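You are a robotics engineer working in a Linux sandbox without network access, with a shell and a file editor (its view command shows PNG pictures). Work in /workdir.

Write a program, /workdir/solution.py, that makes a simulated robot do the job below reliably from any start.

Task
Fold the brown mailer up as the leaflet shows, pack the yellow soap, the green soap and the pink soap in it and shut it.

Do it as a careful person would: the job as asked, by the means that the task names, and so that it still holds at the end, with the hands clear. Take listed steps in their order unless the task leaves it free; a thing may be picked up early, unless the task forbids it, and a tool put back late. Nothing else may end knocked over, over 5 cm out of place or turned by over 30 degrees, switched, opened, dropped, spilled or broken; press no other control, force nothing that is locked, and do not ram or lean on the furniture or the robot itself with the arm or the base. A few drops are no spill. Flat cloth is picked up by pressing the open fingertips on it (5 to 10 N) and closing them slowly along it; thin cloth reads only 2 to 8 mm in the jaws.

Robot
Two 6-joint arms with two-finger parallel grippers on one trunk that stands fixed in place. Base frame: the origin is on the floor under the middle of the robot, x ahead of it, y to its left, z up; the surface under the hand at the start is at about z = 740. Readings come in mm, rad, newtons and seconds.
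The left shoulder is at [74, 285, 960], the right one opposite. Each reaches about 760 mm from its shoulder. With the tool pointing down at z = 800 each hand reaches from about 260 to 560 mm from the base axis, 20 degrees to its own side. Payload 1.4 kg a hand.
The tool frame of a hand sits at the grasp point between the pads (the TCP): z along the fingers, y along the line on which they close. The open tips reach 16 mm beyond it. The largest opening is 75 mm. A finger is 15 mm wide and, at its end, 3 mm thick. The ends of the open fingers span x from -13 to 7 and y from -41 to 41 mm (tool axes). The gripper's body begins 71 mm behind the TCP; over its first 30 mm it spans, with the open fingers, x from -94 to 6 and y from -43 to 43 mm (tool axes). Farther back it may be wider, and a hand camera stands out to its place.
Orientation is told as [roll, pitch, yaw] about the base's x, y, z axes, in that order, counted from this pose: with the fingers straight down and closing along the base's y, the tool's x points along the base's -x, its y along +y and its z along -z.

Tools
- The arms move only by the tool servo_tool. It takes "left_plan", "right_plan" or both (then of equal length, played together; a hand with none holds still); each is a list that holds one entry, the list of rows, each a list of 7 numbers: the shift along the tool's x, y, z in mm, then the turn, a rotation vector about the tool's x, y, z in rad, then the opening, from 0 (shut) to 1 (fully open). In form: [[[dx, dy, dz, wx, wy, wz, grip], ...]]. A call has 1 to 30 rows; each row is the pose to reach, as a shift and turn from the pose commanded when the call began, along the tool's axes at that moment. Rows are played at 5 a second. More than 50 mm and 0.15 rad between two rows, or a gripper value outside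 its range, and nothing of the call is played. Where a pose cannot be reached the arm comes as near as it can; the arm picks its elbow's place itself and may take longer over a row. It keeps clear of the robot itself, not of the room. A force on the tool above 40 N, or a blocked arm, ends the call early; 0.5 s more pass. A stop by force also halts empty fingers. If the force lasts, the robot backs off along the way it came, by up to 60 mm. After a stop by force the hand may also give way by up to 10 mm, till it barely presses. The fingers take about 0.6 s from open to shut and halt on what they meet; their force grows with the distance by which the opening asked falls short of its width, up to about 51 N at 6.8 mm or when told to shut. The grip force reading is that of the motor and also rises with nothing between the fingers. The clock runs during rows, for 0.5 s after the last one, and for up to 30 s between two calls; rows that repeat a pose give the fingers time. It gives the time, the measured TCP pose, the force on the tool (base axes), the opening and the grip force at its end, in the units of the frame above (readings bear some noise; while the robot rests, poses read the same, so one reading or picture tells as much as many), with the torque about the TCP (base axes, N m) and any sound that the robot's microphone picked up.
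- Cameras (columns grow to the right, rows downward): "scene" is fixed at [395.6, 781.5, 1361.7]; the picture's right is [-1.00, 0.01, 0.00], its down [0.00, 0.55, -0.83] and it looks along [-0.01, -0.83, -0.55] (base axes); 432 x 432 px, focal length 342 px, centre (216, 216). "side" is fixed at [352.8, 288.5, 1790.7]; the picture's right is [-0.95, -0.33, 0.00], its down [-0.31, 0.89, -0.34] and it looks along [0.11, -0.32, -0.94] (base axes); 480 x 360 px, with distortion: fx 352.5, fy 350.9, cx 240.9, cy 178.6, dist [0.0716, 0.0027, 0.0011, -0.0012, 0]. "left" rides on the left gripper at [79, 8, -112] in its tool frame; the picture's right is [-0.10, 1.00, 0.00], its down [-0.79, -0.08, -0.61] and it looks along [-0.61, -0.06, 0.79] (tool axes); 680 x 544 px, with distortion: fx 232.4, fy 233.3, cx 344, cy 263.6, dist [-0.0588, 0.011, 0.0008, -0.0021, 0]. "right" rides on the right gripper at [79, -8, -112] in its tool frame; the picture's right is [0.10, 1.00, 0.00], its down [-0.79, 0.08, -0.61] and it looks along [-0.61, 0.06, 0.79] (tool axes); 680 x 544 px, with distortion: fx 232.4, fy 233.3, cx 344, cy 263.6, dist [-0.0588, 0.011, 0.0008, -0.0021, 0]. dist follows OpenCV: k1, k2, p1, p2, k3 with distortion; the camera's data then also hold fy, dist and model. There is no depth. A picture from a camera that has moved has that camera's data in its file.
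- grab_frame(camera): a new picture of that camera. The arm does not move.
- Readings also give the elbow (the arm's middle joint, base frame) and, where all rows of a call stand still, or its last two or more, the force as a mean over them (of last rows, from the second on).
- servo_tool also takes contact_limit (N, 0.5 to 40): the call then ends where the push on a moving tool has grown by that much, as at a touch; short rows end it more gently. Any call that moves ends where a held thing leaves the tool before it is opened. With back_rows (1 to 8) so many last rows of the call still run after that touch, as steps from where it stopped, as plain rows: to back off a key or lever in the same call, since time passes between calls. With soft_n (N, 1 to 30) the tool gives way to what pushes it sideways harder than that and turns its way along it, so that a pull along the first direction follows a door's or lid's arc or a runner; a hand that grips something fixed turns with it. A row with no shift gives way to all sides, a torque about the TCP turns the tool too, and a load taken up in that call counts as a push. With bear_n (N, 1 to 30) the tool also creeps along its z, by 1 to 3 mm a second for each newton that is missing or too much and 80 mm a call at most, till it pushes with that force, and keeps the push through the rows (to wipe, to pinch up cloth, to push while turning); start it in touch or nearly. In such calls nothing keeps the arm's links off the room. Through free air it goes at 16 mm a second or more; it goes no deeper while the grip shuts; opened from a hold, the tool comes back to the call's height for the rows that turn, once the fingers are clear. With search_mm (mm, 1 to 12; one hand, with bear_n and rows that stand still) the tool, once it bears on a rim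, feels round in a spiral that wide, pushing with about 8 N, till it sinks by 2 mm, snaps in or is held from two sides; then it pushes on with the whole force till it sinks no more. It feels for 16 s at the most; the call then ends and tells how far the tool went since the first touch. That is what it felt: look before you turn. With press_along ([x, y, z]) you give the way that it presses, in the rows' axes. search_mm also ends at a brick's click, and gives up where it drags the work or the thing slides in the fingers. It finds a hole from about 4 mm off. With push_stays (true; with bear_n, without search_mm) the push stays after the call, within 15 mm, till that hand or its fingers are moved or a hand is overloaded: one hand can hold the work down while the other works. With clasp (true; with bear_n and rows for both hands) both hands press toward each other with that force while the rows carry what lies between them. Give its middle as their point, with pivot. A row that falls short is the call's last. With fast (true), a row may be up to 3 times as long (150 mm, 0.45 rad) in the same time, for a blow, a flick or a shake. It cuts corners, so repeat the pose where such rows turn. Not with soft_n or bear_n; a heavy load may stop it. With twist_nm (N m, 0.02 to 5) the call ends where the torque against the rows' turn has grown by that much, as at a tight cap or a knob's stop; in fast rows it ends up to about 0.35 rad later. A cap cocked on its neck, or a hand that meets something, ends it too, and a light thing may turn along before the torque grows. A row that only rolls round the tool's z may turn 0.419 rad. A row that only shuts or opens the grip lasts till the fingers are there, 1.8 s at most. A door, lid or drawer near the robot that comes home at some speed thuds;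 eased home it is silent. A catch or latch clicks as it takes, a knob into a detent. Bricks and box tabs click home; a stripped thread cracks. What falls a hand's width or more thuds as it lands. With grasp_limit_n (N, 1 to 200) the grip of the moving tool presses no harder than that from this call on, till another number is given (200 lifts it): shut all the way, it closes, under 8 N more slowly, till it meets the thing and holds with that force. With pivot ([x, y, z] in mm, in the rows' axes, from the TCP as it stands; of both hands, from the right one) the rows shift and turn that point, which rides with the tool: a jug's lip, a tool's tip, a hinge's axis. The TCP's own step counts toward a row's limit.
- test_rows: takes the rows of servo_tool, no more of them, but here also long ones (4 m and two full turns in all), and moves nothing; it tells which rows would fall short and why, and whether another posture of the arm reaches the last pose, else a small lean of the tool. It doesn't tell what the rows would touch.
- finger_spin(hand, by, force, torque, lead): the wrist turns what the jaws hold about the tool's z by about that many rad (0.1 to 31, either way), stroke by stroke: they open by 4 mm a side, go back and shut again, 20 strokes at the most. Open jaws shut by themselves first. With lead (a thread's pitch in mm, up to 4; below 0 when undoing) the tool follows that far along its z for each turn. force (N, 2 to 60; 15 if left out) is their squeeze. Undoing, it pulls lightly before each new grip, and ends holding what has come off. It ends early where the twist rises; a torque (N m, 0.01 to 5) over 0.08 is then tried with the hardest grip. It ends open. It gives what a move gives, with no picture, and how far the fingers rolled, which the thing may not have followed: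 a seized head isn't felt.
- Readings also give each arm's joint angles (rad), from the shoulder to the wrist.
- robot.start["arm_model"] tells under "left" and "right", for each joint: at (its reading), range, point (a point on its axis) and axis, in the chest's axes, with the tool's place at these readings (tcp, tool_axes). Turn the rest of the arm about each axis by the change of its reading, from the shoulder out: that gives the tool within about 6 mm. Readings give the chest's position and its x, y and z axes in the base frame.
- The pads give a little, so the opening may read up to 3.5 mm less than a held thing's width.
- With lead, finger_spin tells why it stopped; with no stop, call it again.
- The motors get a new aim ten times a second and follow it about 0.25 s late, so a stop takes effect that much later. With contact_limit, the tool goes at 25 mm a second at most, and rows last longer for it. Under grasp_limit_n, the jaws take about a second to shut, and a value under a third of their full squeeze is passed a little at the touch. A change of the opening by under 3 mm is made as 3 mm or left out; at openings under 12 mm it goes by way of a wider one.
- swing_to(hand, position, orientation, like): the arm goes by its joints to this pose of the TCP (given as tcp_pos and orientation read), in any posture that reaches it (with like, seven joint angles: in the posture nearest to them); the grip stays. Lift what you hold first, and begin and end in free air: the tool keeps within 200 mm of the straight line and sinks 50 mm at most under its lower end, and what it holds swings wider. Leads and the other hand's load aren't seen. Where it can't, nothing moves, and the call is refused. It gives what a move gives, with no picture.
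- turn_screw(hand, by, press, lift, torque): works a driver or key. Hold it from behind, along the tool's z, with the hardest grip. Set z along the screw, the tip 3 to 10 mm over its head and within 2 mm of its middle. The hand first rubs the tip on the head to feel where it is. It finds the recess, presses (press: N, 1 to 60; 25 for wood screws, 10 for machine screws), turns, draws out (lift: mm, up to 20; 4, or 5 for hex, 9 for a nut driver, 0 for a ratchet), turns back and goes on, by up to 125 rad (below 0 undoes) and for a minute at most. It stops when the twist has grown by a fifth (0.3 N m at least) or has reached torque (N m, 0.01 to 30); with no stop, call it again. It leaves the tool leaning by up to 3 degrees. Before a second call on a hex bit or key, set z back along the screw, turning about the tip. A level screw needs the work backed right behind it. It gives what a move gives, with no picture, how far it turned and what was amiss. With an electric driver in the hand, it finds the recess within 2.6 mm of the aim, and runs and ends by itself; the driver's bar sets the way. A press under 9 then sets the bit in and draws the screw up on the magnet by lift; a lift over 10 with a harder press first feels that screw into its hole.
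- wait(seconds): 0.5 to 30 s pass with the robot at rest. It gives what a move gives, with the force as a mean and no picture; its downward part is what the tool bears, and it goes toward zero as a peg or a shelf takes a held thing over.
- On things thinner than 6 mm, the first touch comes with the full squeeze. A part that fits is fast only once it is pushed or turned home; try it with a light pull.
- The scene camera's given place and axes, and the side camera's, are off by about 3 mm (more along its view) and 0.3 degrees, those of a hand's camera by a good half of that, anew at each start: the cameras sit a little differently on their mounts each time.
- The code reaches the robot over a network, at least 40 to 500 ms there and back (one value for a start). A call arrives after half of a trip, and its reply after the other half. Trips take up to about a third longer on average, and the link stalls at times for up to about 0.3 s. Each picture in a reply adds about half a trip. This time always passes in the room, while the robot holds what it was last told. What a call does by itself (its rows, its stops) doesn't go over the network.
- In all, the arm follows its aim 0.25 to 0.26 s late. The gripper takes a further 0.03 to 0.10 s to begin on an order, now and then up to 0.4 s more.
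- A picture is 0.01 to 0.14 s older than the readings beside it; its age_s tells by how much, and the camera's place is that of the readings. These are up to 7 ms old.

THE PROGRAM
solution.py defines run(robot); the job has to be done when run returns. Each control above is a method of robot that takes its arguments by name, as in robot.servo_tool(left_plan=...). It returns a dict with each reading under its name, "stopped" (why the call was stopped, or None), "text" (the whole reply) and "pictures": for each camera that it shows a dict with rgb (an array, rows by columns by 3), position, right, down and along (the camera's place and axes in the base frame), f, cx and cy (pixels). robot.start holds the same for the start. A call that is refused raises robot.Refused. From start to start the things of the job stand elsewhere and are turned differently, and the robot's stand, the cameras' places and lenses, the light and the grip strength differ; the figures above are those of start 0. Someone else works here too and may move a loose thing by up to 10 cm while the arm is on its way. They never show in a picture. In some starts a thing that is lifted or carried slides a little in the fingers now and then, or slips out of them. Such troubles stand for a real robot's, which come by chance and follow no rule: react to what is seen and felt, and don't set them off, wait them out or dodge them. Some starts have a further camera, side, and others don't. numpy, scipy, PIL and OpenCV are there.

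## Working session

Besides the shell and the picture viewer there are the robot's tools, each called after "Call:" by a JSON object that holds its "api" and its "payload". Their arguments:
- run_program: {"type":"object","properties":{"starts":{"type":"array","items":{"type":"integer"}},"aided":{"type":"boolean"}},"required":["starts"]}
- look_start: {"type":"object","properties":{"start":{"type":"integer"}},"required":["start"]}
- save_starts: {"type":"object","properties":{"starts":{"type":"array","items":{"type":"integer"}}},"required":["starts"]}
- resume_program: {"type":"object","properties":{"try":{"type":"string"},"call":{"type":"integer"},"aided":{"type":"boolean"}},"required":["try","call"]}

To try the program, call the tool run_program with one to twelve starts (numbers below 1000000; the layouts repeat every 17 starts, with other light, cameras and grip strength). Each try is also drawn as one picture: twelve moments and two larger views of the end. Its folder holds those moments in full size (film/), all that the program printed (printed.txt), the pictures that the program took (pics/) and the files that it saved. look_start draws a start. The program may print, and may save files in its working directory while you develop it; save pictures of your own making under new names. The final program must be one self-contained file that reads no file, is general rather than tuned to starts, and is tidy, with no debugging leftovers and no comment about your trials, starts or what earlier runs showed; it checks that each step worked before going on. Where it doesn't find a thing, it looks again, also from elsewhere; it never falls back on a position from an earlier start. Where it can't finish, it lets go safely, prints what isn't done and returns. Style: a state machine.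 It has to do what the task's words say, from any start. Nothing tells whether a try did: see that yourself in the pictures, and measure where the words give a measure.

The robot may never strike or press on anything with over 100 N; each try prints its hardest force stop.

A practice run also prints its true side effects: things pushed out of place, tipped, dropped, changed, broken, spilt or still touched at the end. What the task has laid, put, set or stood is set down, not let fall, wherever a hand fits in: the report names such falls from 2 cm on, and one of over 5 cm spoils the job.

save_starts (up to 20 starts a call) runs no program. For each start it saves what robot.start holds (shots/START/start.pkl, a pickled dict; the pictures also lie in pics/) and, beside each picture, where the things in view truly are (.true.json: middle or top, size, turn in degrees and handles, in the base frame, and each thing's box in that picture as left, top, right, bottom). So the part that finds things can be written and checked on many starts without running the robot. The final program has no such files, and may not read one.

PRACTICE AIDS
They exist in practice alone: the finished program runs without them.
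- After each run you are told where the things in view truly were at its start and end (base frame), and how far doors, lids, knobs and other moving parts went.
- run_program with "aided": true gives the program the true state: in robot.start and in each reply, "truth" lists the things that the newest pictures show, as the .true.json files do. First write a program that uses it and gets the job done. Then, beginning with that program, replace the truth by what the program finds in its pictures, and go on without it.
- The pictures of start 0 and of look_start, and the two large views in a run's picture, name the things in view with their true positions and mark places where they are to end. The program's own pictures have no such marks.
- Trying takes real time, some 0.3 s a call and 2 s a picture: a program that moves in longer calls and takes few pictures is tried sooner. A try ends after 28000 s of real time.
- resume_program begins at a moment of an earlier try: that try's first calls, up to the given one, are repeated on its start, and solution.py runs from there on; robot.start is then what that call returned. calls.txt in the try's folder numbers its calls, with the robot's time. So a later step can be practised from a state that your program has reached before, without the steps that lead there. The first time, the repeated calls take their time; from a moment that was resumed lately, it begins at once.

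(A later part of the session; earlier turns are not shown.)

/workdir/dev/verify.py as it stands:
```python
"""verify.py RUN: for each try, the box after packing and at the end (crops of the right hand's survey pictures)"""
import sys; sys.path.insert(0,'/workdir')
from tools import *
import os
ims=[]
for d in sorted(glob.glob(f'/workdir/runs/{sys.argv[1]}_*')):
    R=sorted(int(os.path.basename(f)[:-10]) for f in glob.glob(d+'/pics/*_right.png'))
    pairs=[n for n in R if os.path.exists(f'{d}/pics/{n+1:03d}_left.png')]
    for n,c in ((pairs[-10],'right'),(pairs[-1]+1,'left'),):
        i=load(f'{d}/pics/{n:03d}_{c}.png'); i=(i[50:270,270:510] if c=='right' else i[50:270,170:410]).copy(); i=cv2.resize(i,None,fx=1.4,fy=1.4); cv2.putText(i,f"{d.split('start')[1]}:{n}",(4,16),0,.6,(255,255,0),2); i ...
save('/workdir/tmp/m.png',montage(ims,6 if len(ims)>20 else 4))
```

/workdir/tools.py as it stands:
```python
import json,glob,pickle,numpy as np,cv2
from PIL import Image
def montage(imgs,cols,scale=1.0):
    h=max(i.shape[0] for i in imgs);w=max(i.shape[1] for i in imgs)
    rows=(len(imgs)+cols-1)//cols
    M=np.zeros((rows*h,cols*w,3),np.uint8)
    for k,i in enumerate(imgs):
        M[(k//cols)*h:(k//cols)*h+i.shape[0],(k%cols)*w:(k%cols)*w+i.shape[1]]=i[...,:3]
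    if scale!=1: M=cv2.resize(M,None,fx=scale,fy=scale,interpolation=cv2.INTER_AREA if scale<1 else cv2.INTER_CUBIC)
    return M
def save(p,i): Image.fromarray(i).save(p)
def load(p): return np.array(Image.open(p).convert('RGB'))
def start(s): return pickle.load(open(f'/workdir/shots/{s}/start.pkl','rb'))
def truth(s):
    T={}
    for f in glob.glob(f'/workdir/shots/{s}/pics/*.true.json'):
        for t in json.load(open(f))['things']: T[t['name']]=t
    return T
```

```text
truly, at the start (base frame, mm): brown mailer middle [351.0, 33.0, 741.0], turned -31.0 degrees; yellow soap middle [360.0, 331.0, 748.0], turned -57.0 degrees; brown mailer inside top [353.0, 37.0, 743.0], turned -31.0 degrees; green soap middle [288.0, -320.0, 748.0], turned -102.0 degrees; pink soap middle [408.0, -302.0, 748.0], turned -82.0 degrees; brown mailer left back ear middle [292.0, 163.0, 741.0], turned to 0.0 degrees (shut 90.0, open 0.0); brown mailer left outer wall middle [240.0, 100.0, 741.0], turned to -0.0 degrees (shut 90.0, open 0.0); brown mailer back wall middle [394.0, 105.0, 741.0], turned to -0.0 degrees (shut 90.0, open 0.0); brown mailer right front ear middle [411.0, -97.0, 741.0], turned to -0.0 degrees (shut 90.0, open 0.0); brown mailer left wall top middle [210.0, 117.0, 741.0], turned to -0.0 degrees (shut 90.0, open 0.0); brown mailer left lid wing middle [341.0, 231.0, 741.0], turned to 0.0 degrees (shut 90.0, open 0.0); brown mailer left inner wall middle [180.0, 135.0, 741.0], turned to -0.0 degrees (shut 90.0, open 0.0); brown mailer lid middle [435.0, 175.0, 741.0], turned to -0.0 degrees (shut 90.0, open 0.0); brown mailer left front ear middle [209.0, 23.0, 741.0], turned to -0.0 degrees (shut 90.0, open 0.0); brown mailer front wall middle [309.0,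 -38.0, 741.0], turned to 0.0 degrees (shut 90.0, open 0.0); brown mailer right outer wall middle [463.0, -33.0, 741.0], turned to -0.0 degrees (shut 90.0, open 0.0)
truly, at the end (base frame, mm): brown mailer middle [380.0, 9.0, 741.0], turned -88.0 degrees; brown mailer inside top [384.0, 9.0, 743.0], turned -88.0 degrees; green soap middle [399.0, -51.0, 751.0], turned -84.0 degrees; pink soap middle [398.0, 5.0, 751.0], turned -88.0 degrees; brown mailer left wall top middle [376.0, 104.0, 805.0], turned to 81.0 degrees (shut 90.0, open 0.0); brown mailer right wall top middle [384.0, -86.0, 805.0], turned to 79.7 degrees (shut 90.0, open 0.0); brown mailer left lid wing middle [378.0, 96.0, 779.0], turned to 89.1 degrees (shut 90.0, open 0.0); brown mailer left outer wall middle [376.0, 107.0, 773.0], turned to 89.6 degrees (shut 90.0, open 0.0); brown mailer left inner wall middle [376.0, 100.0, 775.0], turned to 98.3 degrees (shut 90.0, open 0.0); brown mailer right lid wing middle [385.0, -79.0, 779.0], turned to 89.1 degrees (shut 90.0, open 0.0); brown mailer right outer wall middle [384.0, -90.0, 773.0], turned to 89.6 degrees (shut 90.0, open 0.0); brown mailer right inner wall middle [384.0, -83.0, 775.0], turned to 99.6 degrees (shut 90.0, open 0.0); brown mailer lid middle [380.0, 9.0, 802.0], turned to 91.5 degrees (shut 90.0, open 0.0); brown mailer front wall middle [328.0, 6.0, 773.0], turned to 89.2 degrees (shut 90.0, open 0.0); brown mailer tuck flap middle [331.0, 7.0, 772.0], turned to 88.1 degrees (shut 90.0, open 0.0); brown mailer back wall middle [431.0, 11.0, 773.0], turned to 91.2 degrees (shut 90.0, open 0.0)
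truly, parts that move: brown mailer left back ear turns from 90 (shut) to 0 (open) degrees: 0 at the start, 0 to 157.8 on the way, 89.5 at the end; brown mailer left outer wall turns from 90 (shut) to 0 (open) degrees: -0 at the start, -0 to 90.4 on the way, 89.6 at the end; brown mailer back wall turns from 90 (shut) to 0 (open) degrees: -0 at the start, -0 to 92.8 on the way, 91.2 at the end; brown mailer right front ear turns from 90 (shut) to 0 (open) degrees: -0 at the start, -27.9 to 154.6 on the way, 89.5 at the end; brown mailer left wall top turns from 90 (shut) to 0 (open) degrees: -0 at the start, -0 to 81.1 on the way, 81 at the end; brown mailer left lid wing turns from 90 (shut) to 0 (open) degrees: 0 at the start, -1.5 to 118.4 on the way, 89.1 at the end; brown mailer left inner wall turns from 90 (shut) to 0 (open) degrees: -0 at the start, -0 to 110.3 on the way, 98.3 at the end; brown mailer lid turns from 90 (shut) to 0 (open) degrees: -0 at the start, -7.6 to 91.5 on the way, 91.5 at the end
The mailer is folded, packed and shut.

start 781460: the program ran to its end; ended at 802 s after 455 calls; force stops 0; side effects: none; picture: runs/136_start781460/film.png
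truly, at the start (base frame, mm): brown mailer middle [277.0, -58.0, 741.0], turned -83.0 degrees; yellow soap middle [287.0, 268.0, 748.0], turned -57.0 degrees; brown mailer inside top [281.0, -58.0, 743.0], turned -83.0 degrees; green soap middle [298.0, -377.0, 748.0], turned -102.0 degrees; pink soap middle [384.0, -331.0, 748.0], turned -85.0 degrees; brown mailer left outer wall middle [262.0, 71.0, 741.0], turned to -0.0 degrees (shut 90.0, open 0.0); brown mailer left wall top middle [258.0, 105.0, 741.0], turned to -0.0 degrees (shut 90.0, open 0.0); brown mailer left back ear middle [344.0, 68.0, 741.0], turned to 0.0 degrees (shut 90.0, open 0.0); brown mailer left front ear middle [182.0, 49.0, 741.0], turned to -0.0 degrees (shut 90.0, open 0.0); brown mailer back wall middle [360.0, -49.0, 741.0], turned to -0.0 degrees (shut 90.0, open 0.0); brown mailer left inner wall middle [254.0, 139.0, 741.0], turned to -0.0 degrees (shut 90.0, open 0.0); brown mailer front wall middle [195.0, -68.0, 741.0], turned to 0.0 degrees (shut 90.0, open 0.0); brown mailer right inner wall middle [301.0, -256.0, 741.0], turned to -0.0 degrees (shut 90.0, open 0.0); brown mailer right wall top middle [297.0, -222.0, 741.0], turned to -0.0 degrees (shut 90.0, open 0.0); brown mailer left lid wing middle [427.0, 70.0, 741.0], turned to 0.0 degrees (shut 90.0, open 0.0); brown mailer right outer wall middle [293.0, -187.0, 741.0], turned to -0.0 degrees (shut 90.0, open 0.0)
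truly, at the end (base frame, mm): brown mailer middle [385.0, -31.0, 741.0], turned -85.0 degrees; yellow soap middle [398.0, 25.0, 751.0], turned -85.0 degrees; brown mailer inside top [389.0, -31.0, 743.0], turned -85.0 degrees; green soap middle [407.0, -84.0, 751.0], turned -85.0 degrees; pink soap middle [403.0, -30.0, 751.0], turned -85.0 degrees; brown mailer left wall top middle [376.0, 63.0, 805.0], turned to 81.2 degrees (shut 90.0, open 0.0); brown mailer right wall top middle [394.0, -126.0, 805.0], turned to 81.2 degrees (shut 90.0, open 0.0); brown mailer left lid wing middle [379.0, 56.0, 779.0], turned to 89.1 degrees (shut 90.0, open 0.0); brown mailer left outer wall middle [376.0, 67.0, 773.0], turned to 89.6 degrees (shut 90.0, open 0.0); brown mailer left inner wall middle [377.0, 60.0, 775.0], turned to 98.1 degrees (shut 90.0, open 0.0); brown mailer right lid wing middle [395.0, -118.0, 779.0], turned to 89.1 degrees (shut 90.0, open 0.0); brown mailer right outer wall middle [394.0, -130.0, 773.0], turned to 89.6 degrees (shut 90.0, open 0.0); brown mailer right inner wall middle [394.0, -122.0, 775.0], turned to 98.1 degrees (shut 90.0, open 0.0); brown mailer lid middle [386.0, -31.0, 802.0], turned to 91.5 degrees (shut 90.0, open 0.0); brown mailer front wall middle [334.0, -36.0, 773.0], turned to 89.2 degrees (shut 90.0, open 0.0); brown mailer tuck flap middle [337.0, -36.0, 772.0], turned to 88.1 degrees (shut 90.0, open 0.0)
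truly, parts that move: brown mailer left outer wall turns from 90 (shut) to 0 (open) degrees: -0 at the start, -0 to 90.6 on the way, 89.6 at the end; brown mailer left wall top turns from 90 (shut) to 0 (open) degrees: -0 at the start, -0 to 82.3 on the way, 81.2 at the end; brown mailer left back ear turns from 90 (shut) to 0 (open) degrees: 0 at the start, 0 to 158.2 on the way, 89.5 at the end; brown mailer left front ear turns from 90 (shut) to 0 (open) degrees: -0 at the start, -25.4 to 158.6 on the way, 89.5 at the end; brown mailer back wall turns from 90 (shut) to 0 (open) degrees: -0 at the start, -0 to 91.2 on the way, 91.2 at the end; brown mailer left inner wall turns from 90 (shut) to 0 (open) degrees: -0 at the start, -0 to 112.3 on the way, 98.1 at the end; brown mailer front wall turns from 90 (shut) to 0 (open) degrees: 0 at the start, 0 to 145.6 on the way, 89.2 at the end; brown mailer right inner wall turns from 90 (shut) to 0 (open) degrees: -0 at the start, -0 to 111.5 on the way, 98.1 at the end
The mailer is folded, packed and shut.
```

```bash
cd /workdir; OMP_NUM_THREADS=1 python3 dev/verify.py 136; md5sum solution.py dev/solution_135.py; grep -H -E "Trouble|Not done" runs/13[56]_*/printed.txt; python3 -c "
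s=list(range(1065,1082))+[304117,552893,781460];print(sorted({x%17 for x in s}))"; grep -l -i "thud" runs/13[56]_*/calls.txt
```

```text
e808a884d5362b4ae93a68e938d618ac  solution.py
e808a884d5362b4ae93a68e938d618ac  dev/solution_135.py
runs/135_start1067/printed.txt:Trouble in PACK: the green soap is not in the fingers
runs/135_start1067/printed.txt:Trouble in PACK: stopped in row 8 (right hand): the held thing left the tool; the commanded pose is now the measured one
runs/135_start1072/printed.txt:Trouble in PACK: stopped in row 6 (left hand): the held thing left the tool; the commanded pose is now the measured one
[0, 1, 2, 3, 4, 5, 6, 7, 8, 9, 10, 11, 12, 13, 14, 15, 16]
```

View /workdir/tmp/m.png

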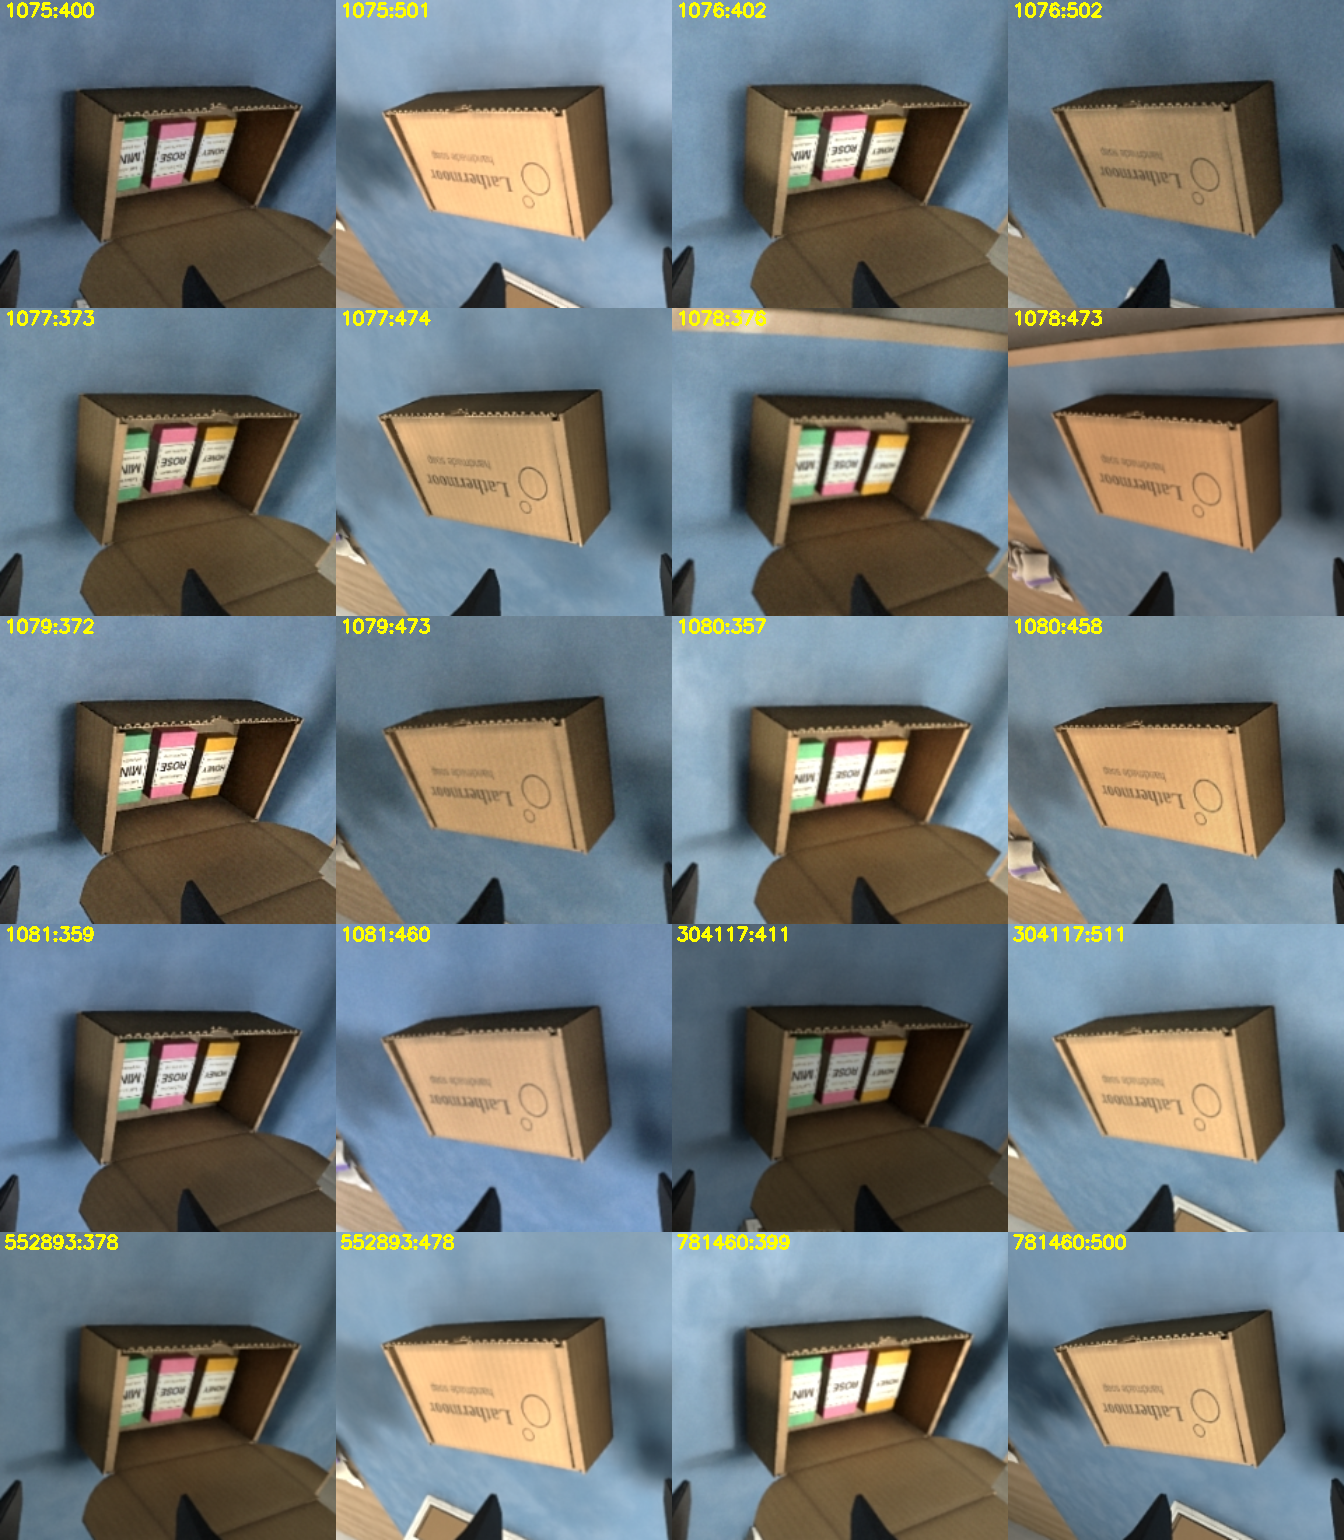

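```bash
cd /workdir; for s in 1067 1072; do echo $s; grep -nE "left the tool" runs/135_start$s/calls.txt | cut -c1-220; done; head -3 runs/135_start1067/calls.txt | cut -c1-200
```

```text
1067
1072
1 1.0 s swing_to
2 2.2 s swing_to
3 3.1 s servo_tool
```

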